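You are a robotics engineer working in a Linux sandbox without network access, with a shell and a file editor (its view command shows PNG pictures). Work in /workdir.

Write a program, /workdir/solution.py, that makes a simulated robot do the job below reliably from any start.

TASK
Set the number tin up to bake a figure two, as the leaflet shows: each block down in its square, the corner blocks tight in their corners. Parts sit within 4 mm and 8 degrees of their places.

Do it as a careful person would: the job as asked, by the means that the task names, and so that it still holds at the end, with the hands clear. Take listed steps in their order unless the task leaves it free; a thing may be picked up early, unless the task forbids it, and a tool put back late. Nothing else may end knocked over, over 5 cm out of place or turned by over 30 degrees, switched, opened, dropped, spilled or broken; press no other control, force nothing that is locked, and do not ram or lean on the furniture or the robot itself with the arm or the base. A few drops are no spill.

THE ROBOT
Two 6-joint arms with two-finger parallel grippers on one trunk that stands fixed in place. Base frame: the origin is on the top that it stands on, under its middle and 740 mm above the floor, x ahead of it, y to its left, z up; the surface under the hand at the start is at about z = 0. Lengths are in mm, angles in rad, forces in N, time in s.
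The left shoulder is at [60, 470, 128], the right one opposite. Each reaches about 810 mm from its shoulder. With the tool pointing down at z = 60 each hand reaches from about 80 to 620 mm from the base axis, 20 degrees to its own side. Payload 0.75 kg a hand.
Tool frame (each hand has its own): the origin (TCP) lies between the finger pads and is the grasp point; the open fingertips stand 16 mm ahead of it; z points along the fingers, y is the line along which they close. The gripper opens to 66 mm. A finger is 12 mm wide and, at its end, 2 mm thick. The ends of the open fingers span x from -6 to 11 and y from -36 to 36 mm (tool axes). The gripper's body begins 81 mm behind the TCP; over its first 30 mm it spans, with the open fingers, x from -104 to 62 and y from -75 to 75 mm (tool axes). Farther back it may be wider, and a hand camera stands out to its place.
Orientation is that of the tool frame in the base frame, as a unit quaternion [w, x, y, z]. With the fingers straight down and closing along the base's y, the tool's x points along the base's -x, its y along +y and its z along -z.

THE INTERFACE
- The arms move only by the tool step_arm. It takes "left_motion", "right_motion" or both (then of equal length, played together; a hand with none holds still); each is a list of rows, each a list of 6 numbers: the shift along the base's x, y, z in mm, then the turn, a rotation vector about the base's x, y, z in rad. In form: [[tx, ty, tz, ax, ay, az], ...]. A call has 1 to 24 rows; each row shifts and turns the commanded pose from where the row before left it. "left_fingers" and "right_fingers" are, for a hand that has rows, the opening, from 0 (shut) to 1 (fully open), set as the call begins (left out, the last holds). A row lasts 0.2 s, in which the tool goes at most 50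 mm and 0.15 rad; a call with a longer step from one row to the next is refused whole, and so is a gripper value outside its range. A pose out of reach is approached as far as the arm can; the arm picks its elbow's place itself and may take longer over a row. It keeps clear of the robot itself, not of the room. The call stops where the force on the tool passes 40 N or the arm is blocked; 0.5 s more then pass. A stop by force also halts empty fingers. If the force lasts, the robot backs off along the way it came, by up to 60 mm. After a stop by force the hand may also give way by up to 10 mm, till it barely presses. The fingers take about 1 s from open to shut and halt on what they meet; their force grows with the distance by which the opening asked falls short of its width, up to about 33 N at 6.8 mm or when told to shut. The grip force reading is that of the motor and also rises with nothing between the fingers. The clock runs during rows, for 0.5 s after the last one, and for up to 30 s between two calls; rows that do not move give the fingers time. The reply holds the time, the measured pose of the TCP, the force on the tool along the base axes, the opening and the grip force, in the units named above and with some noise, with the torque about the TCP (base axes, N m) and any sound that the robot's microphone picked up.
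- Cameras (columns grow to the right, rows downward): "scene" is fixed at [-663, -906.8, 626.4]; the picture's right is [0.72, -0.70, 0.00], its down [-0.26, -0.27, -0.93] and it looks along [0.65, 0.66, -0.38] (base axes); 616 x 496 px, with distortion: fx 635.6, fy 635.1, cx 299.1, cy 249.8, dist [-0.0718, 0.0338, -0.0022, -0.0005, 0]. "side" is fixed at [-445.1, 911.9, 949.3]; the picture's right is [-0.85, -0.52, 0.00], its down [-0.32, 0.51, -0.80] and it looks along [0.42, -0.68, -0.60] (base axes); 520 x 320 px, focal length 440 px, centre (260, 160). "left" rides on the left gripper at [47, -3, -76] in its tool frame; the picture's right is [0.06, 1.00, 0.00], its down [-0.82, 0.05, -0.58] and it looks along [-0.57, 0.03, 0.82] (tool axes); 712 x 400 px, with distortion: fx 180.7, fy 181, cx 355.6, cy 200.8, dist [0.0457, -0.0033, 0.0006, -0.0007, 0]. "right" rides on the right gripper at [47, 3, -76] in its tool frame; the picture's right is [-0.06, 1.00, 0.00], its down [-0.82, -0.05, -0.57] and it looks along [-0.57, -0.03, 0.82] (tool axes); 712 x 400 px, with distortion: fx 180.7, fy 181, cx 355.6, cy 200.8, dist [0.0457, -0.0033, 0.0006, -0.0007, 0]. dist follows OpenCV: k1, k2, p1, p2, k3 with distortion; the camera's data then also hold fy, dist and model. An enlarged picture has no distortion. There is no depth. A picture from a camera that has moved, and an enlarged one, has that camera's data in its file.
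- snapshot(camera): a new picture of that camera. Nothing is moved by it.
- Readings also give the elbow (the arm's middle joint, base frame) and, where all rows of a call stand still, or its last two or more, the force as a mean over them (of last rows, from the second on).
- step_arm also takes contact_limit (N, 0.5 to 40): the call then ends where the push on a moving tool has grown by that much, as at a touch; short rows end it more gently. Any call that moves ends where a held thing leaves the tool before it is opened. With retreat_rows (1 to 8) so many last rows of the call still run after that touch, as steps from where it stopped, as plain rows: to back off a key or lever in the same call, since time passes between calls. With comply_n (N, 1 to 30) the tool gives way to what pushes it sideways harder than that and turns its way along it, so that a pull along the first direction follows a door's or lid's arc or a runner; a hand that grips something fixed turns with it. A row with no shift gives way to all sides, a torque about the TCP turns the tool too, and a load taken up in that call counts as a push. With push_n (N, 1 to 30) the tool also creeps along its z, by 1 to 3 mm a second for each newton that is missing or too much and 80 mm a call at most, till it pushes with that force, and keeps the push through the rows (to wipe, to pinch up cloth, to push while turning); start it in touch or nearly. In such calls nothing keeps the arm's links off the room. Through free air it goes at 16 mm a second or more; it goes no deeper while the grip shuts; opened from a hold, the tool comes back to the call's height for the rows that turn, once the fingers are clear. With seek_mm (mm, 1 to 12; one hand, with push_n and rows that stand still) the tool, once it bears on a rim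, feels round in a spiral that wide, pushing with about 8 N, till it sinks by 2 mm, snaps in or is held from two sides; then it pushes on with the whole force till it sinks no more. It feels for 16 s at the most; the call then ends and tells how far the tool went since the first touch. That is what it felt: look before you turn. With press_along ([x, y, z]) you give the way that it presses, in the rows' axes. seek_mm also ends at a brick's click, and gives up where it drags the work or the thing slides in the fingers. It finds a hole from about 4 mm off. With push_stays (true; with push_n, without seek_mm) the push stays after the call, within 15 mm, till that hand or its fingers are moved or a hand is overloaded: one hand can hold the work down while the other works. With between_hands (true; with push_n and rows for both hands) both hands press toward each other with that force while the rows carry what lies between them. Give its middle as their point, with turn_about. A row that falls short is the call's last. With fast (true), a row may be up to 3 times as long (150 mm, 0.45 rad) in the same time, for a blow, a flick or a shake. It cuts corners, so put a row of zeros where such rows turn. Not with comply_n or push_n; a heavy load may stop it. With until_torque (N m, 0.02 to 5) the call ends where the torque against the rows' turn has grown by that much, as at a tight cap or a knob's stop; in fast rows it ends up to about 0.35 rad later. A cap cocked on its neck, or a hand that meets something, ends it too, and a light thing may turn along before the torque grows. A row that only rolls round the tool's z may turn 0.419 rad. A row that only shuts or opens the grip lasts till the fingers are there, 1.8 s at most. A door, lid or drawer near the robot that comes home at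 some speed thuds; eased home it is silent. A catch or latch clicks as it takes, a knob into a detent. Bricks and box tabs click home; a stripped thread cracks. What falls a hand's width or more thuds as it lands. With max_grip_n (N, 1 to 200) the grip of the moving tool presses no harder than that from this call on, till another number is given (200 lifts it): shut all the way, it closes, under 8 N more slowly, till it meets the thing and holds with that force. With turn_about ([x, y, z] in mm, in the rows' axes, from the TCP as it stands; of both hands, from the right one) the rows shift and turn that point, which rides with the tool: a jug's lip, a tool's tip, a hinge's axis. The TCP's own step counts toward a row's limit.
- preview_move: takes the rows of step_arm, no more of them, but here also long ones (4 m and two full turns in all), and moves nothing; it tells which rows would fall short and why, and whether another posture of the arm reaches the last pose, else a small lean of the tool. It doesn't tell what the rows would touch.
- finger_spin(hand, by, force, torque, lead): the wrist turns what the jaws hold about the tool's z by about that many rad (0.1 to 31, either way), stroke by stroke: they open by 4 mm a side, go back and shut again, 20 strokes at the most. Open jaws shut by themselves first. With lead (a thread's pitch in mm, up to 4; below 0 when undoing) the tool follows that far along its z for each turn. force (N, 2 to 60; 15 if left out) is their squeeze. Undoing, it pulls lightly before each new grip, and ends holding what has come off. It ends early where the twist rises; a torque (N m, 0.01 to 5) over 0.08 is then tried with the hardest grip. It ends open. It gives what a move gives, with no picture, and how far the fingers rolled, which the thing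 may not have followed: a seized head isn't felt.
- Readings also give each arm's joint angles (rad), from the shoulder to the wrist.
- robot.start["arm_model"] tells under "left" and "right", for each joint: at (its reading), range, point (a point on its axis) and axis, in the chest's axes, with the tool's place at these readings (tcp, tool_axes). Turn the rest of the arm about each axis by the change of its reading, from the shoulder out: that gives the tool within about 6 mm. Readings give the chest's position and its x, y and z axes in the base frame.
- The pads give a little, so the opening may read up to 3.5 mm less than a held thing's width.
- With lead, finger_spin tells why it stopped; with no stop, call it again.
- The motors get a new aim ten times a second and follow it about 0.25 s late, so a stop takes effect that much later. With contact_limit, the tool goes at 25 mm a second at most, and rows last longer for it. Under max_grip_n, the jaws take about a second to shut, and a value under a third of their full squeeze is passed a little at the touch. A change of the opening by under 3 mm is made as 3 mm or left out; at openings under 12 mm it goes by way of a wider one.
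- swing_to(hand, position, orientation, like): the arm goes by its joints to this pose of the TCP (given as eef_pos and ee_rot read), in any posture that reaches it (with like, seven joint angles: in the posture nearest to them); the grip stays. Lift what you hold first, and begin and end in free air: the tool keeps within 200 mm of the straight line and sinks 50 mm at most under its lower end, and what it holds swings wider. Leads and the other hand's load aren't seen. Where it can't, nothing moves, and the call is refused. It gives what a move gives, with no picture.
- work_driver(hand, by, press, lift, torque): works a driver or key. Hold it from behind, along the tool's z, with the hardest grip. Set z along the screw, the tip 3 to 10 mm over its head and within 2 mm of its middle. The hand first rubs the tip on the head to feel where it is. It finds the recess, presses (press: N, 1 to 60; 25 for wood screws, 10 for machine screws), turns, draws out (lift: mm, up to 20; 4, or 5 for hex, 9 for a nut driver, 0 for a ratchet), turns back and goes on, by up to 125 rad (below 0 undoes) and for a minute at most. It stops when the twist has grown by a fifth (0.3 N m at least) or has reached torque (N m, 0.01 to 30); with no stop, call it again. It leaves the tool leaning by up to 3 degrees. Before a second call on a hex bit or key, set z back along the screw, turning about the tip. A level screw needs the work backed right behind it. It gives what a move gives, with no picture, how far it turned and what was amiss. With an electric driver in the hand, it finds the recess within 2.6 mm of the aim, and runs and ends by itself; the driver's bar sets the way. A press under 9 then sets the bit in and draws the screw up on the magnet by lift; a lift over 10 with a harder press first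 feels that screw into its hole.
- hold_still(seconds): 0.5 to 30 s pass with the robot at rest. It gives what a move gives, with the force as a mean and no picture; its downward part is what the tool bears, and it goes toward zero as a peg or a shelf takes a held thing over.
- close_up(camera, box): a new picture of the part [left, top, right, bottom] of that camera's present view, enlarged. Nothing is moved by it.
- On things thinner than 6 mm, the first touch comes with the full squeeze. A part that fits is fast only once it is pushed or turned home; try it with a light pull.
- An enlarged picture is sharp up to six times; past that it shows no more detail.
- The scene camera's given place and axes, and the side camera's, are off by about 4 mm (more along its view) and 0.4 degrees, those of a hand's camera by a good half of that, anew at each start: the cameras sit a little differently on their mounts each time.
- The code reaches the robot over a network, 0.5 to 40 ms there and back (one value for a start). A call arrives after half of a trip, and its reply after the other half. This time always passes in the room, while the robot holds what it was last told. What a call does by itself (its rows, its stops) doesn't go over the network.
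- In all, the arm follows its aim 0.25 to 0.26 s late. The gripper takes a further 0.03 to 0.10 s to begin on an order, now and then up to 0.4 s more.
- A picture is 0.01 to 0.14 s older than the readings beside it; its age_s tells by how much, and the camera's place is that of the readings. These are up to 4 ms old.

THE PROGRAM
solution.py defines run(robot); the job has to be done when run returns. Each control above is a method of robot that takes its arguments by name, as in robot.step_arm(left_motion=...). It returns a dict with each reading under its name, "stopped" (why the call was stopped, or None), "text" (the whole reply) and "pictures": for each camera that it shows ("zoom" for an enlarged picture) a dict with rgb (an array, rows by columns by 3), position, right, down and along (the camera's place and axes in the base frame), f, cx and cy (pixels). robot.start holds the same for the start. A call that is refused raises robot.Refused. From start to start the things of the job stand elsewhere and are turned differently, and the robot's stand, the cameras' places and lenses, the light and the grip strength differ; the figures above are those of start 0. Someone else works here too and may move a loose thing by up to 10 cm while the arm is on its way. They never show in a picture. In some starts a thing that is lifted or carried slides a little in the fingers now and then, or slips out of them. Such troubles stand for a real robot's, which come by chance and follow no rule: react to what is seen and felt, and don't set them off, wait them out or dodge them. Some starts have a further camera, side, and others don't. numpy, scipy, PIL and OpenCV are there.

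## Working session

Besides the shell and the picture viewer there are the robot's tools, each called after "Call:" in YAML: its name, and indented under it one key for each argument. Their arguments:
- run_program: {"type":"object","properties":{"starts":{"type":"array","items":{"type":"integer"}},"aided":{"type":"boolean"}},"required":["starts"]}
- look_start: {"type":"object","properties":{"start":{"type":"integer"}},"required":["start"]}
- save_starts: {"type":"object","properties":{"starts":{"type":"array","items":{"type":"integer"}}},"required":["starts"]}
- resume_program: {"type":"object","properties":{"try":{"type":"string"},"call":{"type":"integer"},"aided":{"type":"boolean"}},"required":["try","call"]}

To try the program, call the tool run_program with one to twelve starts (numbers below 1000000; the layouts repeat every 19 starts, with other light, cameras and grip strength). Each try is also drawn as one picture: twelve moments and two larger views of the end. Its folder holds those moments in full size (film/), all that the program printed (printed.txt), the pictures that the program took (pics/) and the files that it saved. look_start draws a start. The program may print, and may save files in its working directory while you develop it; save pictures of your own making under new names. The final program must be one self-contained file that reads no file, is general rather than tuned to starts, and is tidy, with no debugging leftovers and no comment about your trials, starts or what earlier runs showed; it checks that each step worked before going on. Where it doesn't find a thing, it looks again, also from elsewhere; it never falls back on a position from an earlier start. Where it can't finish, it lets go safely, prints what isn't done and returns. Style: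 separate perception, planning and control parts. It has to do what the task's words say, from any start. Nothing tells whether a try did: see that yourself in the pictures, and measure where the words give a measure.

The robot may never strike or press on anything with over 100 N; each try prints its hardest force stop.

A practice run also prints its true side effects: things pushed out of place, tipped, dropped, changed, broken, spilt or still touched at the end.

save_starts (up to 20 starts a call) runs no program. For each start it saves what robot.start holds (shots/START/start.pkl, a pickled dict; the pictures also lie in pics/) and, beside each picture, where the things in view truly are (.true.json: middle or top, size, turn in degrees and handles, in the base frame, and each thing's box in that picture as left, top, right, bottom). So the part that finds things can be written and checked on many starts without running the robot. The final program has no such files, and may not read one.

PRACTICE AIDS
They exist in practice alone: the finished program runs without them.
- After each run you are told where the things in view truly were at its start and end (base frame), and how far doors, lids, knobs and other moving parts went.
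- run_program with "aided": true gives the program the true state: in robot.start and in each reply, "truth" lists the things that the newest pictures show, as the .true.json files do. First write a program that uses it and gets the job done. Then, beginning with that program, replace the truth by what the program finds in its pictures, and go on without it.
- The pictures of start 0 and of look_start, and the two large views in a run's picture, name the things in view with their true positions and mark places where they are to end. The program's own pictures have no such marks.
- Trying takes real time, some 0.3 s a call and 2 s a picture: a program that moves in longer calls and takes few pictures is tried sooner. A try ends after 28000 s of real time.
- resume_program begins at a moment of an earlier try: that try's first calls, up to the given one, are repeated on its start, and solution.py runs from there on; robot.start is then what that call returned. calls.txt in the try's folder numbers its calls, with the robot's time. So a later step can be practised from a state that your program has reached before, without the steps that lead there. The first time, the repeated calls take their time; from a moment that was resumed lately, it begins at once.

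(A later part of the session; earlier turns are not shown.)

```bash
cd /workdir/dev; cat p6_job.py
```

```text
class Worker:
    """Takes the hands about, looks with them, and handles one block at a time."""

    def __init__(self, robot):
        link, start = Link(robot), robot.start
        self.hands = [Hand(side, start["arm_model"][side], np.array(start["chest position"]))
                      for side in ("right", "left")]
        self.arms = {hand: Arm(link, hand) for hand in self.hands}
        self.busy = self.arms[self.hands[0]]        # the arm that moved last
        self.scene = Scene(robot_itself(self.hands))

    def travel(self, arm, tool):
        self.busy, arm.goal = arm, tool
        way = plan_travel(arm.hand, arm.aim, tool, arm.opening, arm.load, self.scene.obstacles())
        if way is None:
            raise Trouble(f"the {arm.side} arm has no clear way")
        arm.travel(way)

    def rest(self, arm):
        if length(arm.tool[:3, 3] - resting_pose(arm.hand)[:3, 3]) > 40:
            self.travel(arm, resting_pose(arm.hand))

    def go(self, arm, tool):
        """Takes one hand to a pose, after the other one has made way."""
        for other in self.arms.values():
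            if other is not arm:
                self.rest(other)
        self.travel(arm, tool)

    def look_at(self, target, distance, arm=None, lowest=130.0, prefer=None, box=STRIP):
        """A picture of a point from above, by this arm or by the better placed one; or None."""
        arms = [arm] if arm else sorted(
            self.arms.values(), key=lambda arm: -target @ arm.hand.outward - 60 * (arm is self.busy))
        for share in (1, 0.85, 0.7):
            for arm in arms:
                tool = plan_look(arm.hand, arm.tool, target, share * distance,
                                 self.scene.obstacles(), lowest, prefer)
                if tool is not None:
                    self.go(arm, tool)
                    return arm.look(box)
        return None

    def find_tin(self, arm, view=None):
        """Searches for the tin in this picture, then in others; returns the one that shows it."""
        scene, out = self.scene, arm.hand.outward
        arm.hand.bias.forget()
        middle = scene.tin.pose[:3, 3] if scene.tin else 280 * X
        views = (self.look_at(middle + offset, 370, arm, 200 if scene.leaflet else 270, out)
                 for offset in (0 * X, 70 * out, -70 * out, -70 * X, 70 * X))
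        for view in filter(None, chain([view], views)):
            view.locate()
            if scene.see_tin(view, arm.load, anywhere=True):
                return view
        raise Trouble("the tin is not to be seen")

    def watch(self, arm, block, within, all_round=False):
        """Looks that a block is still within so many mm of where the hand is going for it."""
        scene, view = self.scene, arm.look()
        if scene.holds(block.middle, 60):
            scene.see_tin(view, least=0.0 if scene.holds(block.middle) else 0.85)
        before, hidden = block.pose, scene.shown_share(view, block) < 0.45
        seen = block in scene.see_blocks(view) if all_round else scene.see_block(view, block)
        if not seen and (all_round or not hidden):
            scene.drop(block)
            raise Trouble(f"the {block.shape.name} is no longer where it was")
        if length(apply(block.pose, block.shape.inside) - apply(before, block.shape.inside)).max() > within:
            raise Surprise(f"the {block.shape.name} has moved")

    def grip(self, arm, block, width):
        opening = arm.opening
        arm.set_fingers(0)
        print("   width", arm.opening)  #dev
        if abs(arm.opening + 1.5 - width) > 4:
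            arm.set_fingers(opening)
            raise Trouble(f"the fingers missed the {block.shape.name}")
        self.scene.drop(block)
        arm.load = Thing(block.shape, inverse(arm.tool) @ block.pose)

    def let_go(self, arm):
        """Opens the fingers where they are; returns the block."""
        block = Thing(arm.load.shape, arm.tool @ arm.load.pose)
        arm.set_fingers(float(opening_for(arm.opening + 1.5)))
        arm.load = None
        self.scene.blocks.append(block)
        return block

    def lift(self, arm):
        """Takes the load straight up to the height at which it is carried."""
        rise = CARRY - Thing(arm.load.shape, arm.tool @ arm.load.pose).lowest
        if rise > 8:
            arm.move(shifted(arm.tool, 6 * Z), shifted(arm.tool, rise * Z))

    def take_hold(self, start):
        arm, block, grasp = self.arms[start.hand], start.block, start.grasp
        block.pose = start.twin
        self.scene.loosen(block)
        arm.set_fingers(float(grasp.openings))
        self.go(arm, backed(block.pose @ grasp.tools, 70))
        self.watch(arm, block, 30, all_round=True)
        things, floor = self.scene.obstacles(block), min(block.lowest, BOARD_TOP)
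        if gripper_room(block.pose @ grasp.tools, grasp.openings, things, floor) < -2:
            raise Surprise(f"the hand has no room at the {block.shape.name}")
        arm.move(backed(block.pose @ grasp.tools, 25))
        self.watch(arm, block, 12)
        for _ in range(3):
            arm.move(block.pose @ grasp.tools, step=12)
            self.watch(arm, block, 8)
            miss = np.abs(apply(inverse(arm.tool) @ block.pose @ grasp.tools, PAD) - PAD)
            print("   grasp miss", miss.round(1))  #dev
            if np.all(miss < (1.7, 2.2, 2.2)):
                break
        if miss.max() > 4.5:
            raise Trouble(f"the hand does not get to the {block.shape.name}")
        self.grip(arm, block, grasp.widths)

    def pick(self, start):
        self.take_hold(start)
        self.lift(self.busy)
        self.scene.see_held(self.busy.look(), self.busy.load, steady=False)

    def holding_at(self, arm, at):
        """The tool's pose that has the load at a pose in the tin's frame."""
        return self.scene.tin.pose @ at @ inverse(arm.load.pose)

    def sight(self, arm, aim, least=0.0):
        """Looks at the load and the tin; returns how far the load is off a pose in the tin's frame."""
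        view = arm.look()
        if not self.scene.see_held(view, arm.load):
            raise Trouble("the held block is not to be seen")
        if not self.scene.see_tin(view, arm.load, least=least):
            raise Trouble("the tin is not where it was")
        at = self.scene.in_tin(view.tool @ arm.load.pose)
        print(f"   z {aim[2, 3]:.0f}: off aim {difference(aim, at)[0].round(1)} {(difference(aim, at)[1] / DEG).round(1)}")  #dev
        return length(apply(at, arm.load.shape.inside) - apply(aim, arm.load.shape.inside)).max()

    def bring(self, arm, *poses, step=20.0, touch=False):
        """Moves the load through poses in the tin's frame."""
        arm.move(*(self.holding_at(arm, at) for at in poses), step=step, touch=touch)

    def lower_into_tin(self, arm, at):
        """Carries the load to a pose in the tin's frame, coming from straight above."""
        height = Thing(arm.load.shape, at).lowest
        high, rim = (shifted(at, (above - height) * Z) for above in (CARRY, TIN_RIM + 10))
        self.go(arm, self.holding_at(arm, high))
        self.sight(arm, high, least=0.78)
        for _ in range(3):
            self.bring(arm, rim)
            if self.sight(arm, rim) < 5:
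                break
        arm.settle(self.holding_at(arm, shifted(rim, -2 * Z)), arm.load.middle, (1.5, 4))
        self.bring(arm, at, step=12)
        if self.sight(arm, at) > 8:
            raise Trouble("the block met something on its way into the tin")

    def set_down(self, arm, place):
        """Sets the load down from just above its place, and pushes it home."""
        over = place.entry(OVER_RIBS, 0)
        if self.sight(arm, over) > 10:
            raise Trouble("the block does not get over its place")
        arm.settle(self.holding_at(arm, over), arm.load.pose[:3, 3], (0.6, 2))
        print("   settled", (self.scene.in_tin(arm.tool @ arm.load.pose)[:3, 3] - over[:3, 3]).round(1))  #dev
        self.bring(arm, place.entry(TIN_FLOOR - 2, 0), step=4, touch=True)
        print("   pressed", (self.scene.in_tin(arm.tool @ arm.load.pose)[:3, 3] - place.pose[:3, 3]).round(1))  #dev
        self.slide(arm, place, np.multiply(place.home, 2.0))

    def slide(self, arm, place, beyond):
        """Slides the load along the tin's floor, aiming so far beyond its place."""
        self.bring(arm, shifted(place.pose, (*beyond, -1.5)), step=2, touch=True)
        if self.sight(arm, place.pose) > 12:
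            raise Trouble("the block does not go down")

    def sits(self, view, place, block, slack=1.0):
        """Whether a picture shows a block down in a place."""
        scene = self.scene
        return (scene.see_tin(view) and scene.see_seated(view, block, place)
                and place.seats(scene.in_tin(block.pose), slack))

    def mend(self, arm, place, lift):
        """Gets a load into its place that is nearly there: by sliding it, or by setting it down anew."""
        miss = place.miss(self.scene.in_tin(arm.tool @ arm.load.pose))[0][:2]
        if lift:
            arm.move(shifted(arm.tool, 6 * Z), step=4)
        self.scene.see_held(arm.look(), arm.load, steady=False)
        if lift:
            self.set_down(arm, place)
        else:
            self.slide(arm, place, np.multiply(place.home, 1.0) - 1.5 * unit(miss))

    def leave_seated(self, arm, place):
        """Lets go of a block in its place, mends it till it sits there, and draws back."""
        block = self.let_go(arm)
        for lift in (False, True, False):
            if self.sits(arm.look(), place, block):
                break
            knob = apply(block.pose, block.shape.knob + KNOB_GRIP * Z)
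            arm.settle(shifted(arm.tool, knob - apply(arm.tool, PAD)), PAD, (1.8, 1.8), 2)
            self.grip(arm, block, 2 * KNOB_RADIUS)
            self.mend(arm, place, lift)
            block = self.let_go(arm)
        arm.move(backed(arm.tool, 45))
        if not self.sits(arm.look(), place, block, 1.25):
            raise Trouble(f"the {place.name} does not sit right")
        self.scene.placed[place] = block

    def insert(self, arm, place):
        self.lower_into_tin(arm, place.entry(OVER_RIBS + 5))
        self.bring(arm, *(place.entry(OVER_RIBS + 5 * share, share) for share in (0.75, 0.5, 0.25, 0)), step=4)
        self.set_down(arm, place)
        self.leave_seated(arm, place)

    def reseat(self, start, place):
        """Sets a block anew that is nearly in its place."""
        arm = self.arms[start.hand]
        self.take_hold(start)
        self.mend(arm, place, lift=True)
        self.leave_seated(arm, place)

    def park(self, arm, at):
        """Sets the load down at a pose, in the tin or beside it."""
        if self.scene.holds(at[:3, 3]):
            at = self.scene.in_tin(at)
            self.lower_into_tin(arm, shifted(at, 10 * Z))
            tool = self.holding_at(arm, shifted(at, -1.5 * Z))
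        else:
            self.go(arm, shifted(at, CARRY * Z) @ inverse(arm.load.pose))
            self.scene.see_held(arm.look(), arm.load)
            tool = at @ inverse(arm.load.pose)
            arm.move(shifted(tool, 14 * Z))
        arm.move(tool, step=4, touch=True)
        block = self.let_go(arm)
        arm.move(backed(arm.tool, 45))
        self.scene.see_block(arm.look(), block)

    def set_aside(self, arm):
        at = plan_aside(self.scene, arm.hand, arm.load, arm.opening)
        if at is None:
            raise Trouble("there is no room to set the block down")
        self.park(arm, at)

    def put_down(self, arm):
        """Lowers the load onto whatever lies under it, and lets go."""
        drops = -np.outer(np.arange(400), Z)
        wires = apply(shifted(arm.tool @ arm.load.pose, drops), arm.load.shape.wire)
        lands = room_around(wires, self.scene.obstacles(), BOARD_TOP / 2).min(1) <= 0
        arm.move(shifted(arm.tool, drops[np.argmax(lands)]), step=6, touch=True)
        self.let_go(arm)

    def study(self, block):
        """Looks at a block from close by."""
        scene, view = self.scene, self.look_at(block.middle, 200, lowest=110)
        if view is None:
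            scene.drop(block)
            raise Trouble(f"no hand can get a look at the {block.shape.name}")
        if scene.holds(block.middle, 60):
            scene.see_tin(view, least=0.85)
        scene.see_blocks(view, thorough=True)

    def nudge(self, block):
        """Pushes a block to where it has more room."""
        plan = plan_nudge(self.hands, self.scene, block)
        if plan is None:
            raise Trouble(f"no hand can take or push the {block.shape.name}")
        hand, behind, way = plan
        print("   nudge", behind[:3, 3].round(), way.round())  #dev
        arm, middle = self.arms[hand], block.middle
        arm.set_fingers(0)
        self.go(arm, backed(behind, 70))
        self.watch(arm, block, 15)
        behind = shifted(behind, block.middle - middle)
        arm.move(behind, step=12)
        arm.move(shifted(behind, way), step=6, touch=True)
        block.pose = shifted(block.pose, 0.8 * way)
        arm.move(shifted(arm.tool, -0.15 * way))
        self.get_clear(arm)
        arm.set_fingers(KNOB_OPENING)

    def get_clear(self, arm):
        """Draws a hand up and away from whatever it was at."""
        arm.relax()
        if arm.load is not None and arm.opening < KNOB_RADIUS:
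            arm.load = None
        if arm.load is not None:
            self.lift(arm)
        elif arm.tool[2, 3] < 135:
            back = backed(arm.tool, 35)
            arm.move(back, shifted(back, max(140 - back[2, 3], 0) * Z))


# ======================================================================================
# The job
# ======================================================================================

ROUNDS = 50             # steps, failed ones included, before the job is given up
SEARCHES = 6
FAILURES = (Trouble, ValueError)    # the second is for a picture or plan that leaves nothing to go by


class Job:
    """Fills the places in the leaflet's order, and finds its way back after a failed step."""

    def __init__(self, robot):
        self.worker = Worker(robot)
        self.scene, self.hands = self.worker.scene, self.worker.hands
        self.failures = 0       # in a row
        self.searches = 0
        self.searched = False   # since anything last went wrong
        self.lost_at = None     # where that was
        self.studied = []       # blocks that no hand could take at first sight

    def survey(self):
        """Looks over the table with each hand, and finds where its fingers really are."""
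        worker, scene, pictures = self.worker, self.scene, []
        for arm in worker.arms.values():
            out = arm.hand.outward
            views = [worker.look_at(280 * X + y * out, 370, arm, 270, out) for y in (370, 200, 40)]
            views = [view for view in views if view is not None]
            arm.white = np.median([view.white for view in views], 0)
            arm.hand.bias.offset += find_fingers(views)
            worker.find_tin(arm, views[-1])
            pictures += views[::-1]
        scene.leaflet = self.find_leaflet()
        for view in pictures:
            view.locate()
            scene.see_blocks(view)

    def find_leaflet(self):
        """The leaflet; if it cannot be made out, the hands keep off all the room behind the tin."""
        tin = self.scene.tin
        for offset in ((230, 50, 0), (230, -50, 0), (190, 130, 0), (190, -130, 0)):
            view = self.worker.look_at(tin.pose[:3, 3] + offset, 400, None, 285, -X, None)
            fit = view and find_leaflet(view, tin)
            print("leaflet", offset, fit and (fit.pose[:3, 3].round(), round(yaw_of(fit.pose) / DEG), fit.hits, round(fit.support, 2)))  #dev
            if fit:
                return Thing(LEAFLET, fit.pose)
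        return Thing(LEAFLET, tin.pose @ pose((2.5 * PITCH + 20) * X))

    def search(self):
        """Looks all over the table till no block is missing, first where one most likely is."""
        scene = self.scene
        self.searches, self.searched = self.searches + 1, True
        fellows = [block.middle for block in scene.loose(scene.missing()[0])]
        likely = self.lost_at if self.lost_at is not None else np.mean(fellows or [280 * X], 0)
        unseen = free_spots(scene)
        while scene.missing() and len(unseen):
            spot = unseen[np.argmin(length(unseen - likely))]
            unseen = unseen[length(unseen - spot) > 60]
            view = self.worker.look_at(spot, 340)
            if view is not None:
                scene.see_blocks(view, thorough=True)
                unseen = unseen[~view.would_show(unseen, scene.obstacles())]
        if scene.missing():
            self.inspect()

    def inspect(self):
        """Looks whether the placed blocks still sit right, and for loose ones in the tin."""
        worker, scene = self.worker, self.scene
        view = worker.look_at(scene.tin.pose[:3, 3], 300, prefer=worker.busy.hand.outward)
        if view is None or not scene.see_tin(view, least=0.78):
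            view = worker.find_tin(worker.busy, view)
        scene.placed = {place: block for place, block in scene.placed.items()
                        if scene.see_seated(view, block, place) and place.seats(scene.in_tin(block.pose), 1.5)}
        scene.see_blocks(view, thorough=True)
        for place in FIGURE_TWO:
            for block in scene.loose(place.shape):
                if place not in scene.placed and place.is_near(scene.in_tin(block.pose)):
                    view = worker.look_at(block.middle, 190, lowest=110)
                    if view is not None and worker.sits(view, place, block, 1.25):
                        scene.placed[place] = block

    def next_place(self):
        return next((place for place in FIGURE_TWO if place not in self.scene.placed), None)

    def fetch(self, place):
        """Takes up a block for a place or, if one is in that place's way, sets it aside."""
        worker, scene = self.worker, self.scene
        home = apply(scene.tin.pose, place.pose[:3, 3])
        strays = sorted((block for block in scene.loose() if scene.holds(block.middle)),
                        key=lambda block: length(block.middle - home))
        blocks = [block for block in strays if block.shape is place.shape][:1] or scene.loose(place.shape)
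        if not blocks:
            raise Trouble(f"no {place.shape.name} block is to be found")
        if place.is_near(scene.in_tin(blocks[0].pose)):
            start = plan_reseat(self.hands, scene, blocks[0], place)
            if np.isfinite(start.cost):
                print(f"{place.name}: reseat by {start.hand.side} cost {start.cost:.1f}")  #dev
                worker.reseat(start, place)
                return
        later = [scene.placed[other] for other in FIGURE_TWO[FIGURE_TWO.index(place):] if other in scene.placed]
        in_the_way = [block for block in strays + later if block not in blocks
                      and place.is_blocked_by(block.shape, scene.in_tin(block.pose))]
        start = (cheapest_start(self.hands, scene, in_the_way) if in_the_way
                 else plan_start(self.hands, scene, blocks, place))
        print(f"{place.name}: {start.hand.side} cost {start.cost:.1f} width {start.grasp.widths} tilt {angle_between(start.grasp.tools[:3, 2], -Z) / DEG:.0f} from {start.block.middle.round()} leaning {tilt_of(start.block.pose) / DEG:.0f}", "ASIDE" * len(in_the_way))  #dev
        if not np.isfinite(start.cost):
            self.make_room(start.block)
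            return
        worker.pick(start)
        if in_the_way:
            worker.set_aside(worker.busy)

    def make_room(self, block):
        """Looks closer at a block that no hand can take; if that was done before, pushes it away first."""
        self.scene.loosen(block)
        if block in self.studied:
            self.worker.nudge(block)
        self.studied.append(block)
        self.worker.study(block)

    def deliver(self, arm, place):
        plan = plan_delivery(self.hands, self.scene, arm.hand, arm.load, arm.opening, place)
        if plan is None:
            raise Trouble("the block cannot be taken anywhere as it is held")
        arm.load.pose, stop = plan
        print("   to", "its place" if stop is None else (stop[:3, 3].round(), round(tilt_of(stop) / DEG)))  #dev
        if stop is None:
            self.worker.insert(arm, place)
        else:
            self.worker.park(arm, stop)

    def recover(self, trouble):
        """Gets the hand clear after a failed step, and looks how things stand."""
        worker, scene, arm = self.worker, self.scene, self.worker.busy
        self.lost_at, self.searched = apply(arm.tool, PAD) * (1, 1, 0), False
        if not isinstance(trouble, Surprise):
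            arm.hand.mishaps.append(arm.goal)
        worker.get_clear(arm)
        if scene.leaflet is None or isinstance(trouble, Surprise):
            return
        if arm.load is not None:
            if self.failures < 2 and arm.load.shape is self.next_place().shape:
                scene.see_held(arm.look(), arm.load)
                worker.find_tin(arm)
                return
            worker.set_aside(arm)
        if scene.tin.distance(self.lost_at + 25 * Z) < 90:
            self.inspect()
        if not scene.holds(self.lost_at):
            view = worker.look_at(self.lost_at, 320)
            if view is not None:
                scene.see_blocks(view, thorough=True)

    def advance(self):
        """Takes the next step; returns whether the job is done."""
        worker, scene, place = self.worker, self.scene, self.next_place()
        if scene.leaflet is None:
            self.survey()
        if place is None:
            self.inspect()
            return self.next_place() is None
        if worker.busy.load is None:
            if scene.missing() and not self.searched and self.searches < SEARCHES:
                self.search()
            self.fetch(place)
        if worker.busy.load is not None:
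            self.deliver(worker.busy, place)
        return False

    def finish(self):
        """Leaves both hands empty and clear of everything, as far as that can be done."""
        worker = self.worker
        for arm in sorted(worker.arms.values(), key=lambda arm: arm is not worker.busy):
            for unload in (worker.set_aside, worker.set_aside, worker.put_down):
                try:
                    worker.get_clear(arm)
                    if arm.load is not None:
                        unload(arm)
                        worker.get_clear(arm)
                    worker.rest(arm)
                    break
                except FAILURES as trouble:
                    print(f"While clearing away: {trouble}.")

    def run(self):
        done, last = False, None
        for _ in range(ROUNDS):
            try:
                if self.failures:
                    self.recover(last)
                done = self.advance()
                self.failures = 0
            except FAILURES as trouble:
                self.failures, last = self.failures + 1, trouble
                print(f"Trying again: {trouble}.")
            if done or self.failures > 7:
                break
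        self.finish()
        if not done:
            empty = [place.name for place in FIGURE_TWO if place not in self.scene.placed]
            print("Not done:", ", ".join(empty) or "the last look at the tin")


def run(robot):
    Job(robot).run()
```

```bash
cd /workdir/dev; cat p4_plan.py p4b_route.py
```

```text
# ======================================================================================
# Planning
# ======================================================================================

DOWN = np.diag([-1.0, 1.0, -1.0])           # the tool pointing down and closing along y
CAMERA = np.array([47.0, 0.0, -76.0])       # the hand's camera, in the tool's frame
CAMERA_AXES = np.array([[0, -0.82, -0.57], [1, 0, 0], [0, -0.57, 0.82]])
SIGHT = unit([-0.1, 0.0, 1.0])              # the middle of what the fingers leave it to see
KNOB_OPENING = 38.0                         # of the fingers on their way round a knob
KNOB_GRIP = 58.5                            # how high on a block they hold it
CARRY = 98.0                                # the height of a carried block's underside
OVER_RIBS = 10.5                            # and its height just before it is set down
NUDGE = 48.0                                # how far the fingers go to push a block away
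POST_ROOM = 85.0                            # between an arm and the post in the robot's middle

JOINT_LOW = np.array([-2.9, -1.2, 0.3, -2.0, 0.3, -2.85])
JOINT_HIGH = np.array([2.9, 1.33, 2.7, 2.0, 2.12, 2.85])


class Hand:
    """An arm's geometry, and its hand's bias.

    The joints are counted alike for both arms: swing, lean, bend, roll, pitch and spin.
    """

    def __init__(self, side, model, chest):
        points = np.array(model["point"], float)
        self.side, self.outward = side, np.sign(points[1, 1]) * Y
        self.shoulder = points[1] + chest
        self.upper, self.fore = length(points[3] - points[1]), length(points[5] - points[3])
        self.wrist = length(model["tcp"] - points[5])
        self.bias = Bias()
        self.mishaps = []       # poses of the tool at which a step went wrong

    def reading_at(self, joints):
        swing, lean, bend, roll, pitch, spin = np.moveaxis(joints, -1, 0)
        upper = about(Z, swing) @ about(Y, lean)
        fore = upper @ about(Y, bend)
        tool = fore @ about(Z, roll) @ about(Y, pitch) @ about(Z, spin)
        return pose(self.shoulder + self.upper * upper[..., 2] + self.fore * fore[..., 2]
                    + self.wrist * tool[..., 2], tool)

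    def joints_at(self, reading):
        wrist = reading[..., :3, 3] - self.wrist * reading[..., :3, 2] - self.shoulder
        swing = np.arctan2(wrist[..., 1], wrist[..., 0])
        bend = np.arccos(np.clip((dot(wrist, wrist) - self.upper ** 2 - self.fore ** 2)
                                 / (2 * self.upper * self.fore), -1, 1))
        lean = angle_between(wrist, Z) - np.arctan2(self.fore * np.sin(bend),
                                                    self.upper + self.fore * np.cos(bend))
        rest = about(Y, -lean - bend) @ about(Z, -swing) @ reading[..., :3, :3]
        return np.stack([swing, lean, bend, np.arctan2(rest[..., 1, 2], rest[..., 0, 2]),
                         np.arccos(np.clip(rest[..., 2, 2], -1, 1)),
                         np.arctan2(rest[..., 2, 1], -rest[..., 2, 0])], -1)

    def tool_at(self, joints):
        return self.bias.true(self.reading_at(joints))

    def joints_for(self, tool):
        return self.joints_at(self.bias.as_read(tool))

    def strain(self, tool):
        """How awkward poses of the tool are for the arm; infinite where they are out of reach."""
        joints = self.joints_for(tool)
        foot = self.shoulder[:2]
        span = apply(tool, -self.wrist * Z)[..., :2] - foot
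        post = length(foot + np.clip(-span @ foot / dot(span, span), 0, 1)[..., None] * span)
        margins = np.concatenate([np.minimum(joints - JOINT_LOW, JOINT_HIGH - joints),
                                  (post[..., None] - POST_ROOM) / 200], -1)
        cost = np.sum(np.maximum(1 - margins / 0.3, 0) ** 2, -1) + 0.5 * joints[..., 3] ** 2
        for mishap in self.mishaps:
            apart = (tool - mishap)[..., :3, :] / (0.7, 0.7, 0.7, 50)
            cost = cost + 2 * np.exp(-np.sum(apart ** 2, (-1, -2)))
        return np.where(margins.min(-1) > 0, cost, np.inf)


def skin(xs, ys, zs, step=22):
    """Points all over the surface of a box."""
    spans = [np.linspace(a, b, int(np.ceil((b - a) / step)) + 1) for a, b in (xs, ys, zs)]
    points = grid(*spans)
    return points[np.any((points == points[0]) | (points == points[-1]), 1)]


GRIPPER_BODY = np.vstack([
    skin((-24, 30), (-75, 75), (-92, -63)),         # the fingers' rail
    skin((40, 62), (-12, 12), (-88, -66)),          # the camera
    skin((-30, 30), (-24, 24), (-225, -100), 32),   # the motors up to the wrist
    skin((-112, -60), (-22, 22), (-130, -90))])     # the housing opposite the camera


FINGER = fingers_shape(0).solids[0].wire
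GRIPPER = np.vstack([FINGER, FINGER * (1, -1, 1), GRIPPER_BODY])
GRIPPER_SIDES = np.repeat((0.5, -0.5, 0), (len(FINGER), len(FINGER), len(GRIPPER_BODY)))
GRIPPER_ROOM = np.where(GRIPPER_SIDES, 2 + 0.08 * (FINGER_TIP - GRIPPER[:, 2]), 9.0)


def gripper_points(tools, openings):
    """Points all over the gripper, for each of these poses and openings."""
    apart = np.multiply.outer(openings, GRIPPER_SIDES)
    return apply(tools, GRIPPER) + apart[..., None] * tools[..., None, :3, 1]


def robot_itself(hands):
    """The post in the middle and the bases of the arms."""
    ring = compass(12)
    solids = [Solid.prism(48 * ring, 0, 105),
              Solid(np.vstack([24 * ring + (0, 0, 100), 24 * ring + (-190, 0, 600)]))]
    for hand in hands:
        foot = hand.shoulder * (1, 1, 0)
        solids += [Solid.prism(foot + 108 * ring, 0, 12), Solid.prism(foot + 72 * ring, 0, 80),
                   Solid.prism(foot + 50 * ring, 0, 420)]
    return [Thing(Shape([solid], lines_of(solid, 500, 0)), np.eye(4)) for solid in solids]


def room_around(points, things, floor=0.0, enough=25.0):
    """How far points are from the floor and from the nearest thing, if nearer than enough."""
    flat = points.reshape(-1, 3)
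    room = np.minimum(flat[:, 2] - floor, enough)
    for thing in things:
        corners = apply(thing.pose, thing.shape.corners)
        near = np.flatnonzero(flat[:, 2] < corners[:, 2].max() + enough)
        for axis in (1, 0):
            values, span = flat[near, axis], corners[:, axis]
            near = near[(values > span.min() - enough) & (values < span.max() + enough)]
        room[near] = np.minimum(room[near], thing.distance(flat[near]))
    return room.reshape(points.shape[:-1])


def gripper_room(tools, openings, things, floor=0.0):
    """By how many mm the gripper has more room than it needs, at each of these poses."""
    return np.min(room_around(gripper_points(tools, openings), things, floor) - GRIPPER_ROOM, -1)


def crowding(room):
    return np.where(room < 0, np.inf, 2 * np.maximum(1 - room / 8, 0) ** 2)


def tool_attitudes(tilts, count=24):
    """The tool turned all round the upright, and tilted about the line along which it closes.

    At a tilt above 0 its camera is on the lower side. Returns the rotations and their tilts.
    """
    azimuth, tilt = grid(np.arange(count) * 2 * np.pi / count, np.array(tilts) * DEG).T
    return about(Z, azimuth) @ DOWN @ about(Y, -tilt), tilt


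def plan_look(hand, now, target, distance, things, lowest=120.0, prefer=None):
    """A pose of the tool from which its camera sees a point from above, or None."""
    attitudes, _ = tool_attitudes((-15, 0, 10, 20, 30, 40, 50))
    tools = pose(target - attitudes @ (CAMERA + distance * SIGHT), attitudes)
    way = np.abs(hand.joints_for(tools) - hand.joints_for(now)).max(1)
    cost = (hand.strain(tools) + (angle_between(attitudes @ SIGHT, -Z) / 0.4) ** 2 + 0.3 * way
            + crowding(gripper_room(tools, FULL_OPENING, things) - 8))
    if prefer is not None:
        cost += 8 * angle_between(attitudes[:, :, 0] * (1, 1, 0), prefer) ** 2
    cost[tools[:, 2, 3] < lowest] = np.inf
    return tools[np.argmin(cost)] if np.isfinite(cost.min()) else None


def plan_travel(hand, now, goal, opening, load, things):
    """The joints along a clear way between two poses; load is a thing in the tool's frame."""
    def way_over(stops):
        joints = hand.joints_for(np.array(stops))
        legs = [np.linspace(a, b, 2 + int(np.abs(b - a).max() / 0.03))[1:]
                for a, b in zip(joints, joints[1:])]
        return np.vstack([joints[:1], *legs])

    def least_room(joints):
        tools = hand.tool_at(joints)
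        room = gripper_room(tools, opening, things)
        if load is not None:
            carried = apply(tools @ load.pose, load.shape.wire)
            room = np.minimum(room, room_around(carried, things).min(1) - 3)
        return np.min(room - np.minimum(min(room[0], room[-1]) - 2, 5))

    def raised(tool, by):
        """The tool higher up, and drawn in as far as the arm needs it to get there."""
        inward = unit((hand.shoulder - tool[:3, 3]) * (1, 1, 0))
        tools = shifted(tool, by * Z + np.outer((0, 15, 30, 60, 100), inward))
        return next(iter(tools[np.isfinite(hand.strain(tools))]), tool)

    routes = [[now, goal]] + [[now, raised(now, by), raised(goal, by), goal] for by in (25, 60, 110)]
    routes.append([now, raised(now, 60), resting_pose(hand), raised(goal, 60), goal])
    return next((way for way in map(way_over, routes) if least_room(way) >= 0), None)


def resting_pose(hand):
    """High up at the hand's own side, out of the other one's way."""
    return pose(hand.shoulder * (1, 1, 0) + (230, 0, 290), DOWN)



@dataclass(frozen=True, eq=False)
class Place:
    """Where a block belongs in the tin.

    home tells, for the tin's x and y, on which side it has a wall or a neighbour to meet.
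    A block whose place is tight on both sides goes in twisted.
    """
    name: str
    shape: BlockShape
    cell: tuple
    yaw: float
    home: tuple
    twist: float = 0.0

    @property
    def pose(self):
        return flat_pose(self.cell[0] * PITCH, self.cell[1] * PITCH, TIN_FLOOR, self.yaw)

    def entry(self, height, share=1.0):
        """The block on its way in: clear of all sides at share 1, over its place at share 0."""
        at = turned(self.pose, Z * self.twist * share, apply(self.pose, self.shape.knob))
        outline = self.shape.body.corners
        jut = np.max(apply(at, outline)[:, :2] * self.home, 0) \
            - np.max(apply(self.pose, outline)[:, :2] * self.home, 0)
        least = 0.7 if self.shape is CORNER else 0.0
        gap = least + (4.0 - least) * share
        return shifted(at, (*(-(jut + gap) * self.home), height - TIN_FLOOR))

    def miss(self, at):
        """By which shift and turn a block's pose in the tin's frame is off this place."""
        return difference(self.pose, self.shape.nearest_twin(at, self.pose)[0])

    def seats(self, at, slack=1.0):
        """Whether a block at this pose in the tin's frame is down in this place, not up on a rib."""
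        shift, spin = self.miss(at)
        print(f"      seat {self.name}: {shift.round(1)} {(spin / DEG).round(1)}")  #dev
        misses = np.array([np.abs(shift[:2]).max(), shift[2], length(spin[:2]), abs(spin[2])])
        return np.all(misses < slack * np.array([1.7, 2.5, 1.4 * DEG, 2.5 * DEG]))

    def has_room_for(self, at):
        """Whether a block at this pose in the tin's frame keeps out of the walls and neighbours."""
        return np.max(self.miss(at)[0][:2] * self.home) < 1.6

    def is_near(self, at):
        """Whether a block at this pose in the tin's frame only needs to be set down anew."""
        shift, spin = self.miss(at)
        return length(shift) < 9 and length(spin) < 12 * DEG

    def is_blocked_by(self, shape, at):
        """Whether a block at this pose in the tin's frame is in the way of this place."""
        outline = apply(at, shape.wire) * (1, 1, 0) + BLOCK_TOP / 2 * Z
        return min(Thing(self.shape, self.entry(TIN_FLOOR, share)).distance(outline).min()
                   for share in (0, 1)) < 2


FIGURE_TWO = (
    Place("upper left square", SQUARE, (1, 1), 0, (0, 1)),
    Place("upper middle square", SQUARE, (1, 0), 0, (0, 1)),
    Place("lower right square", SQUARE, (-1, -1), 0, (0, -1)),
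    Place("lower middle square", SQUARE, (-1, 0), 0, (0, -1)),
    Place("top left corner", CORNER, (2, 1), 180 * DEG, (1, 1), -30 * DEG),
    Place("top right corner", CORNER, (2, -1), 90 * DEG, (1, -1)),
    Place("middle left corner", CORNER, (0, 1), 180 * DEG, (1, 1)),
    Place("middle right corner", CORNER, (0, -1), 0, (-1, -1)))


def opening_for(width):
    """How far the fingers open on their way round a thing of this width."""
    return np.clip(width + 12, KNOB_OPENING, FULL_OPENING)


@dataclass
class Grasps:
    """Poses of the tool in a block's frame, each with the width held and a cost; or just one."""
    tools: np.ndarray
    widths: np.ndarray
    costs: np.ndarray

    @property
    def openings(self):
        return opening_for(self.widths)

    def __getitem__(self, which):
        return Grasps(self.tools[which], self.widths[which], self.costs[which])


@lru_cache
def grasps_of(shape):
    """All ways to hold a block: by its knob or, if it lies awkwardly, by its body."""
    attitudes, tilts = tool_attitudes((-75, -60, -45, -30, -15, 0, 10, 20, 30, 45, 60, 75, 90))
    heights = KNOB_GRIP + 2.5 * (np.abs(tilts - 10 * DEG) > 60 * DEG)
    tools = [pose(shape.knob + np.outer(heights, Z), attitudes)]
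    widths = [np.full(len(tilts), 2 * KNOB_RADIUS)]
    costs = [np.maximum(np.abs(tilts) / (45 * DEG), 1) ** 2 - 1]
    tips = (shape.body.corners[:1 if shape is SQUARE else 3] - shape.knob) * (1, 1, 0)
    pinches = [(Z, shape.knob + max(length(tip) / 2, 14) * unit(tip) + BLOCK_TOP / 2 * Z, BLOCK_TOP, 4)
               for tip in tips]
    if shape is SQUARE:
        pinches += [(axis, shape.middle, 2 * BLOCK_HALF, 8) for axis in (X, Y)]
    for axis, point, width, short in pinches:
        for closing in (axis, -axis):
            attitudes = turn_between(Y, closing) @ about(Y, np.arange(24) * 15 * DEG)
            tools.append(pose(point - short * attitudes[:, :, 2], attitudes))
            widths.append(np.full(24, width))
            costs.append(np.full(24, 2.0))
    grasps = Grasps(np.vstack(tools) @ pose(-PAD), np.concatenate(widths), np.concatenate(costs))

    by_knob = grasps.widths < KNOB_OPENING
    room = np.inf
    for back, openings in product((0, 8, 16, 24, 32), (grasps.widths + 1, grasps.openings)):
        points = gripper_points(backed(grasps.tools, back), openings)
        body, _, head, neck = (solid.distance(points) for solid in shape.solids)
        body[np.outer(~by_knob, GRIPPER_SIDES != 0)] = np.inf
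        knob = np.where(by_knob[:, None], np.inf, np.minimum(head, neck))
        room = np.minimum(room, np.min(np.minimum(body, knob) - GRIPPER_ROOM, 1))
    grasps.costs += np.maximum(1 - room / 2, 0)
    return grasps[room > -0.5]


def backed(tool, by):
    """The tool drawn back along its fingers."""
    return tool @ pose(-by * Z)


def pose_costs(hand, ways, openings, things, floor):
    """What it costs a hand to pass some poses in a row. ways has a stack of choices for each."""
    costs = (angle_between(ways[0][..., :3, 2], -Z) / (30 * DEG)) ** 2
    possible = costs < 5
    costs[possible] += np.max([hand.strain(way[possible]) for way in ways], 0)
    possible &= np.isfinite(costs)
    room = np.where(possible, np.inf, -1.0)
    openings = np.broadcast_to(openings, costs.shape)
    for way in ways:
        clear = room >= 0
        room[clear] = np.minimum(room[clear], gripper_room(way[clear], openings[clear], things, floor))
    return costs + crowding(room)


def grasp_costs(hand, poses, grasps, things, floor=0.0):
    """What it costs to take a block up from, or to set it down at, each pose with each grasp."""
    tools = poses[..., None, :, :] @ grasps.tools
    ways = tools, backed(tools, 30), backed(tools, 70), shifted(tools, CARRY * Z)
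    return grasps.costs + pose_costs(hand, ways, grasps.openings, things, floor)


def insert_costs(hand, place, grasps, scene, without):
    """What it costs to put a block into its place with each grasp."""
    stops = scene.tin.pose @ np.array([place.pose, place.entry(10), place.entry(CARRY)])
    inside = [block for block in scene.blocks if block is not without and scene.holds(block.middle)]
    things = [thing for thing in scene.obstacles() if thing not in scene.blocks] + inside
    tools = stops[0] @ grasps.tools
    costs = pose_costs(hand, stops[:, None] @ grasps.tools, grasps.openings, things, 0.0)
    costs += 2 * (angle_between(tools[:, :3, 2], -Z) / (30 * DEG)) ** 2
    costs[(grasps.widths > KNOB_OPENING) | (costs > 12)] = np.inf
    block = Thing(place.shape, stops[0])
    for i in np.flatnonzero(np.isfinite(costs)):
        costs[i] += 10 * np.exp(-lines_in_sight(tools[i], scene.tin, [block, *inside]) / 14)
        costs[i] += 4 * np.exp(-lines_in_sight(tools[i], block, [scene.tin, *inside]) / 8)
    return grasps.costs + costs


def lines_in_sight(tool, thing, others):
    """How many line points of a thing a hand would see from a pose, in the worst direction."""
    eye = apply(tool, CAMERA)
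    points, tangents, *_ = thing.shape.lines_from(apply(inverse(thing.pose), eye))
    points = apply(thing.pose, points)
    right, down, along = ((apply(inverse(tool), points) - CAMERA) @ CAMERA_AXES).T
    seen = (np.abs(right) < 0.95 * along) & (down < 0) & (down > -1.05 * along)
    if isinstance(thing.shape, BlockShape):
        seen &= points[:, 2] < thing.pose[2, 3] + BLOCK_TOP - 0.01
    for other in (Thing(fingers_shape(2 * KNOB_RADIUS), tool), *others):
        seen[seen] = ~other.hides(eye, points[seen], 0.5)
    level = tangents[seen, :2]
    return np.linalg.eigvalsh(level.T @ level)[0]


def free_spots(scene):
    """Points over all parts of the table, outside the tin, where a block could lie."""
    spots = grid(np.arange(-20, 560, 35), np.arange(-490, 491, 35), [20])
    spots = spots[room_around(spots, scene.obstacles(), -100) > 15]
    return spots[[not scene.holds(spot) for spot in spots]]


def parking_poses(shape, scene, without):
    """Poses at which a block can be set down for a new grasp, and what each costs."""
    things = scene.obstacles(without)
    upright, *lying = shape.resting_attitudes(12)
    inside = apply(scene.tin.pose, grid(np.arange(-100, 101, 25), (-46, -23, 0, 23, 46), [TIN_RIB]))
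    poses = pose(inside[:, None] - upright @ shape.knob, upright).reshape(-1, 4, 4)
    room = room_around(apply(poses, shape.wire), things, -100).min(1)
    poses, costs = poses[room > 6], 1 + crowding(room[room > 6] - 6)

    outside = grid(np.arange(150, 400, 30), np.arange(-400, 401, 30), [30])
    room = room_around(outside, things, -200, 110)
    spots = []
    for side in (-1, 1, -1, 1):
        merit = np.where(outside[:, 1] * side > 0, room - np.abs(np.abs(outside[:, 1]) - 230) / 8, -np.inf)
        merit[room < 60] = -np.inf
        if np.isfinite(merit.max()) and not scene.holds(outside[np.argmax(merit)]):
            spots.append(outside[np.argmax(merit)])
            room = np.minimum(room, length(outside - spots[-1]) - 30)
    attitudes = np.vstack([upright, *lying])
    heights = BOARD_TOP / 2 - np.min(attitudes[:, 2] @ (shape.corners - shape.middle).T, 1)
    for spot in spots:
        middles = spot * (1, 1, 0) + np.outer(heights, Z)
        poses = np.vstack([poses, pose(middles - attitudes @ shape.middle, attitudes)])
        costs = np.r_[costs, np.zeros(len(attitudes))]
    return poses, costs


def stop_costs(hand, poses, grasps, scene, without):
    """Like grasp_costs, at poses to park a block at. In the tin the hand should not lean far."""
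    inside = np.array([scene.holds(at[:3, 3]) for at in poses], bool)
    leans = angle_between(grasps.tools[:, :3, 2], -Z) > 35 * DEG
    return grasp_costs(hand, poses, grasps, scene.obstacles(without)) + 8.0 * np.outer(inside, leans)


STOP_COST = 6.0         # of setting a block down for a new grasp


@dataclass
class Start:
    """How the move of a block begins. twin is that of its look-alike poses which is meant."""
    cost: float
    hand: Hand
    grasp: Grasps
    block: Thing
    twin: np.ndarray


def cheapest_start(hands, scene, blocks, onward=None):
    """The best way to take up one of the blocks, given what it costs each hand to go on with each grasp."""
    starts = []
    for block in blocks:
        twins, grasps = block.pose @ block.shape.symmetries, grasps_of(block.shape)
        for hand in hands:
            costs = grasp_costs(hand, twins, grasps, scene.obstacles(block), min(block.lowest, BOARD_TOP))
            costs += onward[hand] if onward else 0
            twin, grasp = np.unravel_index(np.argmin(costs), costs.shape)
            starts.append(Start(costs.min(), hand, grasps[grasp], block, twins[twin]))
    return min(starts, key=lambda start: start.cost)


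def plan_stops(hands, scene, place, without):
    """What the way to a place costs by way of up to three stops for a new grasp.

    Returns the poses to stop at, the cost from each of them, and that with each hand's grasps.
    """
    grasps = grasps_of(place.shape)
    poses, fees = parking_poses(place.shape, scene, without)
    holds = {hand: stop_costs(hand, poses, grasps, scene, without) for hand in hands}
    onward = inserts = {hand: insert_costs(hand, place, grasps, scene, without) for hand in hands}
    for _ in range(3):
        rest = STOP_COST + fees + np.min([holds[hand] + onward[hand] for hand in hands], (0, 2))
        onward = {hand: np.minimum(inserts[hand], np.min(holds[hand] + rest[:, None], 0, initial=np.inf))
                  for hand in hands}
    return poses, rest, onward


def plan_start(hands, scene, blocks, place):
    """How to begin the cheapest chain of grasps and stops that takes one of some blocks to a place."""
    inserts = {hand: insert_costs(hand, place, grasps_of(place.shape), scene, blocks[0]) for hand in hands}
    start = cheapest_start(hands, scene, blocks, inserts)
    for block in sorted(blocks, key=lambda block: tilt_of(block.pose) > 45 * DEG):
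        if start.cost > STOP_COST + 2:
            other = cheapest_start(hands, scene, [block], plan_stops(hands, scene, place, block)[2])
            start = min(start, other, key=lambda start: start.cost)
            if np.isfinite(other.cost):
                break
    return start


def plan_reseat(hands, scene, block, place):
    """How to take hold of a block that is nearly in its place."""
    grasps = grasps_of(place.shape)
    twin = block.shape.nearest_twin(block.pose, scene.tin.pose @ place.pose)[0]
    costs = np.array([insert_costs(hand, place, grasps, scene, block) for hand in hands])
    hand, grasp = np.unravel_index(np.argmin(costs), costs.shape)
    return Start(costs.min(), hands[hand], grasps[grasp], block, twin)


def grasps_on(load, width):
    """The grasp that a hand has of its load, for each of the load's look-alike poses."""
    tools = inverse(load.pose @ load.shape.symmetries)
    return Grasps(tools, np.full(len(tools), width), np.zeros(len(tools)))


def plan_delivery(hands, scene, hand, load, width, place):
    """Where a hand is to take its load: its look-alike pose in the tool's frame that is meant,
    and the pose to set it down at, or None for its place. Returns None if there is no way."""
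    grasps = grasps_on(load, width)
    direct = insert_costs(hand, place, grasps, scene, None)
    if direct.min() > STOP_COST + 2:
        poses, rest, _ = plan_stops(hands, scene, place, None)
        costs = stop_costs(hand, poses, grasps, scene, None) + np.minimum(rest, 100)[:, None]
        if costs.min(initial=np.inf) < direct.min():
            stop, twin = np.unravel_index(np.argmin(costs), costs.shape)
            return inverse(grasps.tools[twin]), poses[stop]
    return (inverse(grasps.tools[np.argmin(direct)]), None) if np.isfinite(direct.min()) else None


def plan_aside(scene, hand, load, width):
    """A free pose outside the tin at which a hand can set its load down, or None."""
    poses = [at for at in parking_poses(load.shape, scene, None)[0] if not scene.holds(at[:3, 3])]
    if not poses:
        return None
    costs = grasp_costs(hand, np.array(poses), grasps_on(load, width), scene.obstacles())[:, 0]
    costs += tilt_of(np.array(poses))
    return poses[np.argmin(costs)] if np.isfinite(costs.min()) else None


def plan_nudge(hands, scene, block):
    """How shut fingers can push a block to where it has more room.

    Returns the hand, its pose behind the block and the level way of the push; or None.
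    """
    things, floor = scene.obstacles(block), min(block.lowest, BOARD_TOP)
    attitudes, _ = tool_attitudes((-30, -15, 0, 15, 30, 45))
    ways = unit(np.vstack([attitudes @ side for side in compass(4)]) * (1, 1, 0))
    attitudes = np.tile(attitudes, (4, 1, 1))
    tips = block.middle * (1, 1, 0) + (floor + 14) * Z - np.multiply.outer((60, 50, 40, 30), ways)
    tools = pose(tips - FINGER_TIP * attitudes[:, :, 2], attitudes)
    clear = gripper_room(tools, 0.0, [block], -100) > 2
    tools = tools[np.maximum(np.cumprod(clear, 0).sum(0) - 1, 0), np.arange(len(ways))]
    wires = apply(block.pose, block.shape.wire) + np.multiply.outer((0, 0.3, 0.6, 1), NUDGE * ways)[:, :, None]
    rooms = room_around(wires, things, -100, 40).min(-1)
    worth = np.where(clear[0] & (rooms.min(0) > np.minimum(rooms[0], 4) - 2), rooms[-1] / 4, -np.inf)
    worth -= length(block.middle + NUDGE * ways - 280 * X) / 40
    passed = tools, shifted(tools, NUDGE * ways), backed(tools, 70)
    costs = np.array([pose_costs(hand, passed, 0.0, things, floor) for hand in hands]) - worth
    hand, best = np.unravel_index(np.argmin(costs), costs.shape)
    return (hands[hand], tools[best], NUDGE * ways[best]) if np.isfinite(costs.min()) else None
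```

```bash
cd /workdir/dev; cat z_dev.py t51.py t52.py sumry.py final_check.py; ls /workdir /workdir/runs | head -40; grep -h "out of reach" /workdir/runs/020_start2015/log.txt | head -5 | cut -c1-900
```

```text
import pickle, time, traceback
class Rec:
    def __init__(s,robot): s.r=robot; s.start=robot.start; s.Refused=robot.Refused; s.last=robot.start; s.moves=[]; s.n=0
    def step_arm(s,**k):
        s.last=s.r.step_arm(**k); s.n+=1; s.moves.append((s.n,k,{a:b for a,b in s.last.items() if a!='pictures'})); return s.last
    def snapshot(s,**k): s.n+=1; s.pic=s.r.snapshot(**k); return s.pic
    def close_up(s,**k): s.n+=1; s.pic=s.r.close_up(**k); return s.pic
LOOKS=[]
_look=Arm.look
def look(arm,*a,**k):
    v=_look(arm,*a,**k); r=arm.link.robot; sc=JOB.scene; b=arm.hand.bias
    pic=dict(list(r.pic['pictures'].values())[0]); del pic['rgb']
    nm={SQUARE:'S',CORNER:'C',TIN:'T',LEAFLET:'L'}
    LOOKS.append(dict(n=r.n,side=arm.side,pic=pic,reading=v.reading,opening=v.opening,white=v.white,bias=(b.sag.copy(),b.rise,b.offset.copy()),lev=b.levelled_at,
        things=[(nm[t.shape],t.pose.copy(),t in sc.placed.values()) for t in sc.things()],load=arm.load and (nm[arm.load.shape],arm.load.pose.copy()),truth=r.pic.get('truth')))
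    print(f'    [pic {r.n}]'); return v
Arm.look=look
def run(robot):
    global JOB
    import builtins
    robot=Rec(robot); out=open('log.txt','w'); keep=builtins.print; t0=time.time()
    def pr(*a):
        keep(*a,file=out); out.flush()
        if str(a[0]).startswith(('Trying','While','Not done')): keep(*a)
    globals()['print']=pr
    np.set_printoptions(suppress=True)
    try:
        JOB=Job(robot); JOB.run()
    except Exception: keep(traceback.format_exc()[-900:]); pr(traceback.format_exc())
    keep('calls',robot.n,'looks',len(LOOKS),'real s',round(time.time()-t0))
    pickle.dump((LOOKS,robot.moves),open('log.pkl','wb'))
from devlib import *
import re
st=start(0); H={s:Hand(s,st['arm_model'][s],np.array(st['chest position'])) for s in('right','left')}
keys=set()
for d in sorted(glob.glob('/workdir/runs/01[4-9]_*/log.pkl')+glob.glob('/workdir/runs/02*_*/log.pkl')):
    L,M=pickle.load(open(d,'rb')); k0=0
    for n,k,r in M:
        keys|=set(r)
        m=re.search(r'out of reach.*',r['text'])
        if m and k0<2:
            k0+=1; s='right' if 'right_motion' in k else 'left'; T=pose(r[s+'_eef_pos'],rotq(r[s+'_ee_rot']))
            print(d.split('/')[3],n,s[0],T[:3,3].round(),H[s].joints_at(T),m.group(0)[48:135])
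print([k for k in keys if not k.startswith(('left','right'))])
from devlib import *
import re
for d in sorted(glob.glob('/workdir/runs/01[5-9]_*/log.pkl')+glob.glob('/workdir/runs/02*_*/log.pkl')):
    L,M=pickle.load(open(d,'rb')); t=open(d[:-3]+'txt').read(); LL={l['n']:l for l in L}
    for m in re.finditer(r'to \(array\(\[([^\]]*)\]\), (\d+)\)\n *\[pic (\d+)\].*?\[pic (\d+)\]\n *\w+ at [^\n]*worth ([-\d.]+)',t,re.S):
        p=np.array([float(x) for x in m.group(1).split(',')]); l=LL[int(m.group(3))]; 
        if abs(p[1])<140 or not l['load']: continue
        b=Bias(); b.sag,b.rise,b.offset=l['bias']; at=b.true(l['reading'])@l['load'][1]; c=apply(at,(0,0,33))
        T=[x for x in l['truth'] if 'tin block' in x['name']]; x=min(T,key=lambda x:length(x['centre']-c))
        l2=LL[int(m.group(4))]; T=[y for y in l2['truth'] if 'tin block' in y['name']]; y=min(T,key=lambda y:length((y['centre']-c)[:2]))
        print(d.split('/')[3][:3]+d.split('/')[3][9:],l['side'][0],int(p[0]),int(p[1]),m.group(2),'dz %.0f'%(x['centre'][2]-c[2]),'t%.0f'%y['tilt'],'FELL' if abs(y['tilt']-int(m.group(2)))>30 else '',end=' | ')
import sys,re,glob
def rundir(run): return sorted(glob.glob(f'/workdir/runs/{run}' if '_' in run else f'/workdir/runs/*_start{run}'))[-1]
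sq=lambda s:re.sub(r'\[ ','[',re.sub(r'\.(?=[ \]])','',re.sub(' +',' ',s.strip()))).replace(' ]',']')
for run in sys.argv[1:]:
    print('==',run); pic=0
    for l in open(rundir(run)+'/log.txt'):
        l=l.rstrip()
        if l.startswith('    [pic'): pic=l[9:-1]
        elif l.startswith('      seat'): print(f' S{pic}',sq(l.split(':')[1]),end='')
        elif not l.startswith('    '):
            if l.startswith(('   z','   grasp miss','   width','   to its','   settled','   pressed')): continue
            elif l.startswith('   '): print(' |',sq(l),end='')
            else: print(f'\n@{pic}',sq(l)[:110],end='')
    print()
"""Checks the last logged truth of each run against the figure."""
from devlib import *
for d in sorted(glob.glob(f'/workdir/runs/{sys.argv[1]}_start*'),key=lambda d:int(d.split('start')[-1])):
    L=pickle.load(open(d+'/log.pkl','rb'))[0]; T=L[-1]['truth']; tin=[t for t in T if t['name']=='number tin']
    if not tin: print(d,'no tin in last look'); continue
    F=flat_pose(*tin[0]['centre'][:2],0,wrap(tin[0]['yaw']+90,180)*DEG); out=[]
    for pl in FIGURE_TWO:
        B=[(apply(inverse(F),t['centre'])-pl.pose[:3,3]-33*Z,t) for t in T if t['name']==pl.shape.name+' tin block']
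        c,t=min(B,key=lambda b:length(b[0])); a=wrap(t['yaw']-(yaw_of(F)+pl.yaw)/DEG,90 if pl.shape is SQUARE else 360)
        out.append((length(c[:2]),abs(c[2]),abs(a),t['tilt']))
    o=np.array(out); print(os.path.basename(d),'max xy %.1f z %.0f yaw %.0f tilt %.0f'%tuple(o.max(0)),'' if (o.max(0)<(2.6,0.6,4,1.5)).all() else f'<<< {np.flatnonzero((o>=(2.6,0.6,4,1.5)).any(1))}')
/workdir:
__pycache__
dev
mont.py
pics
runs
shots
solution.py
start0
tr.py

/workdir/runs:
002_start4
003_start4
004_start1
005_start4
006_start4
007_start4
008_start4
009_start19
009_start20
009_start21
009_start22
009_start23
009_start24
009_start25
009_start26
009_start27
009_start28
010_start12
011_start12
011_start25
011_start27
012_start12
012_start7
013_start12
013_start3
013_start7
014_start0
014_start1
```

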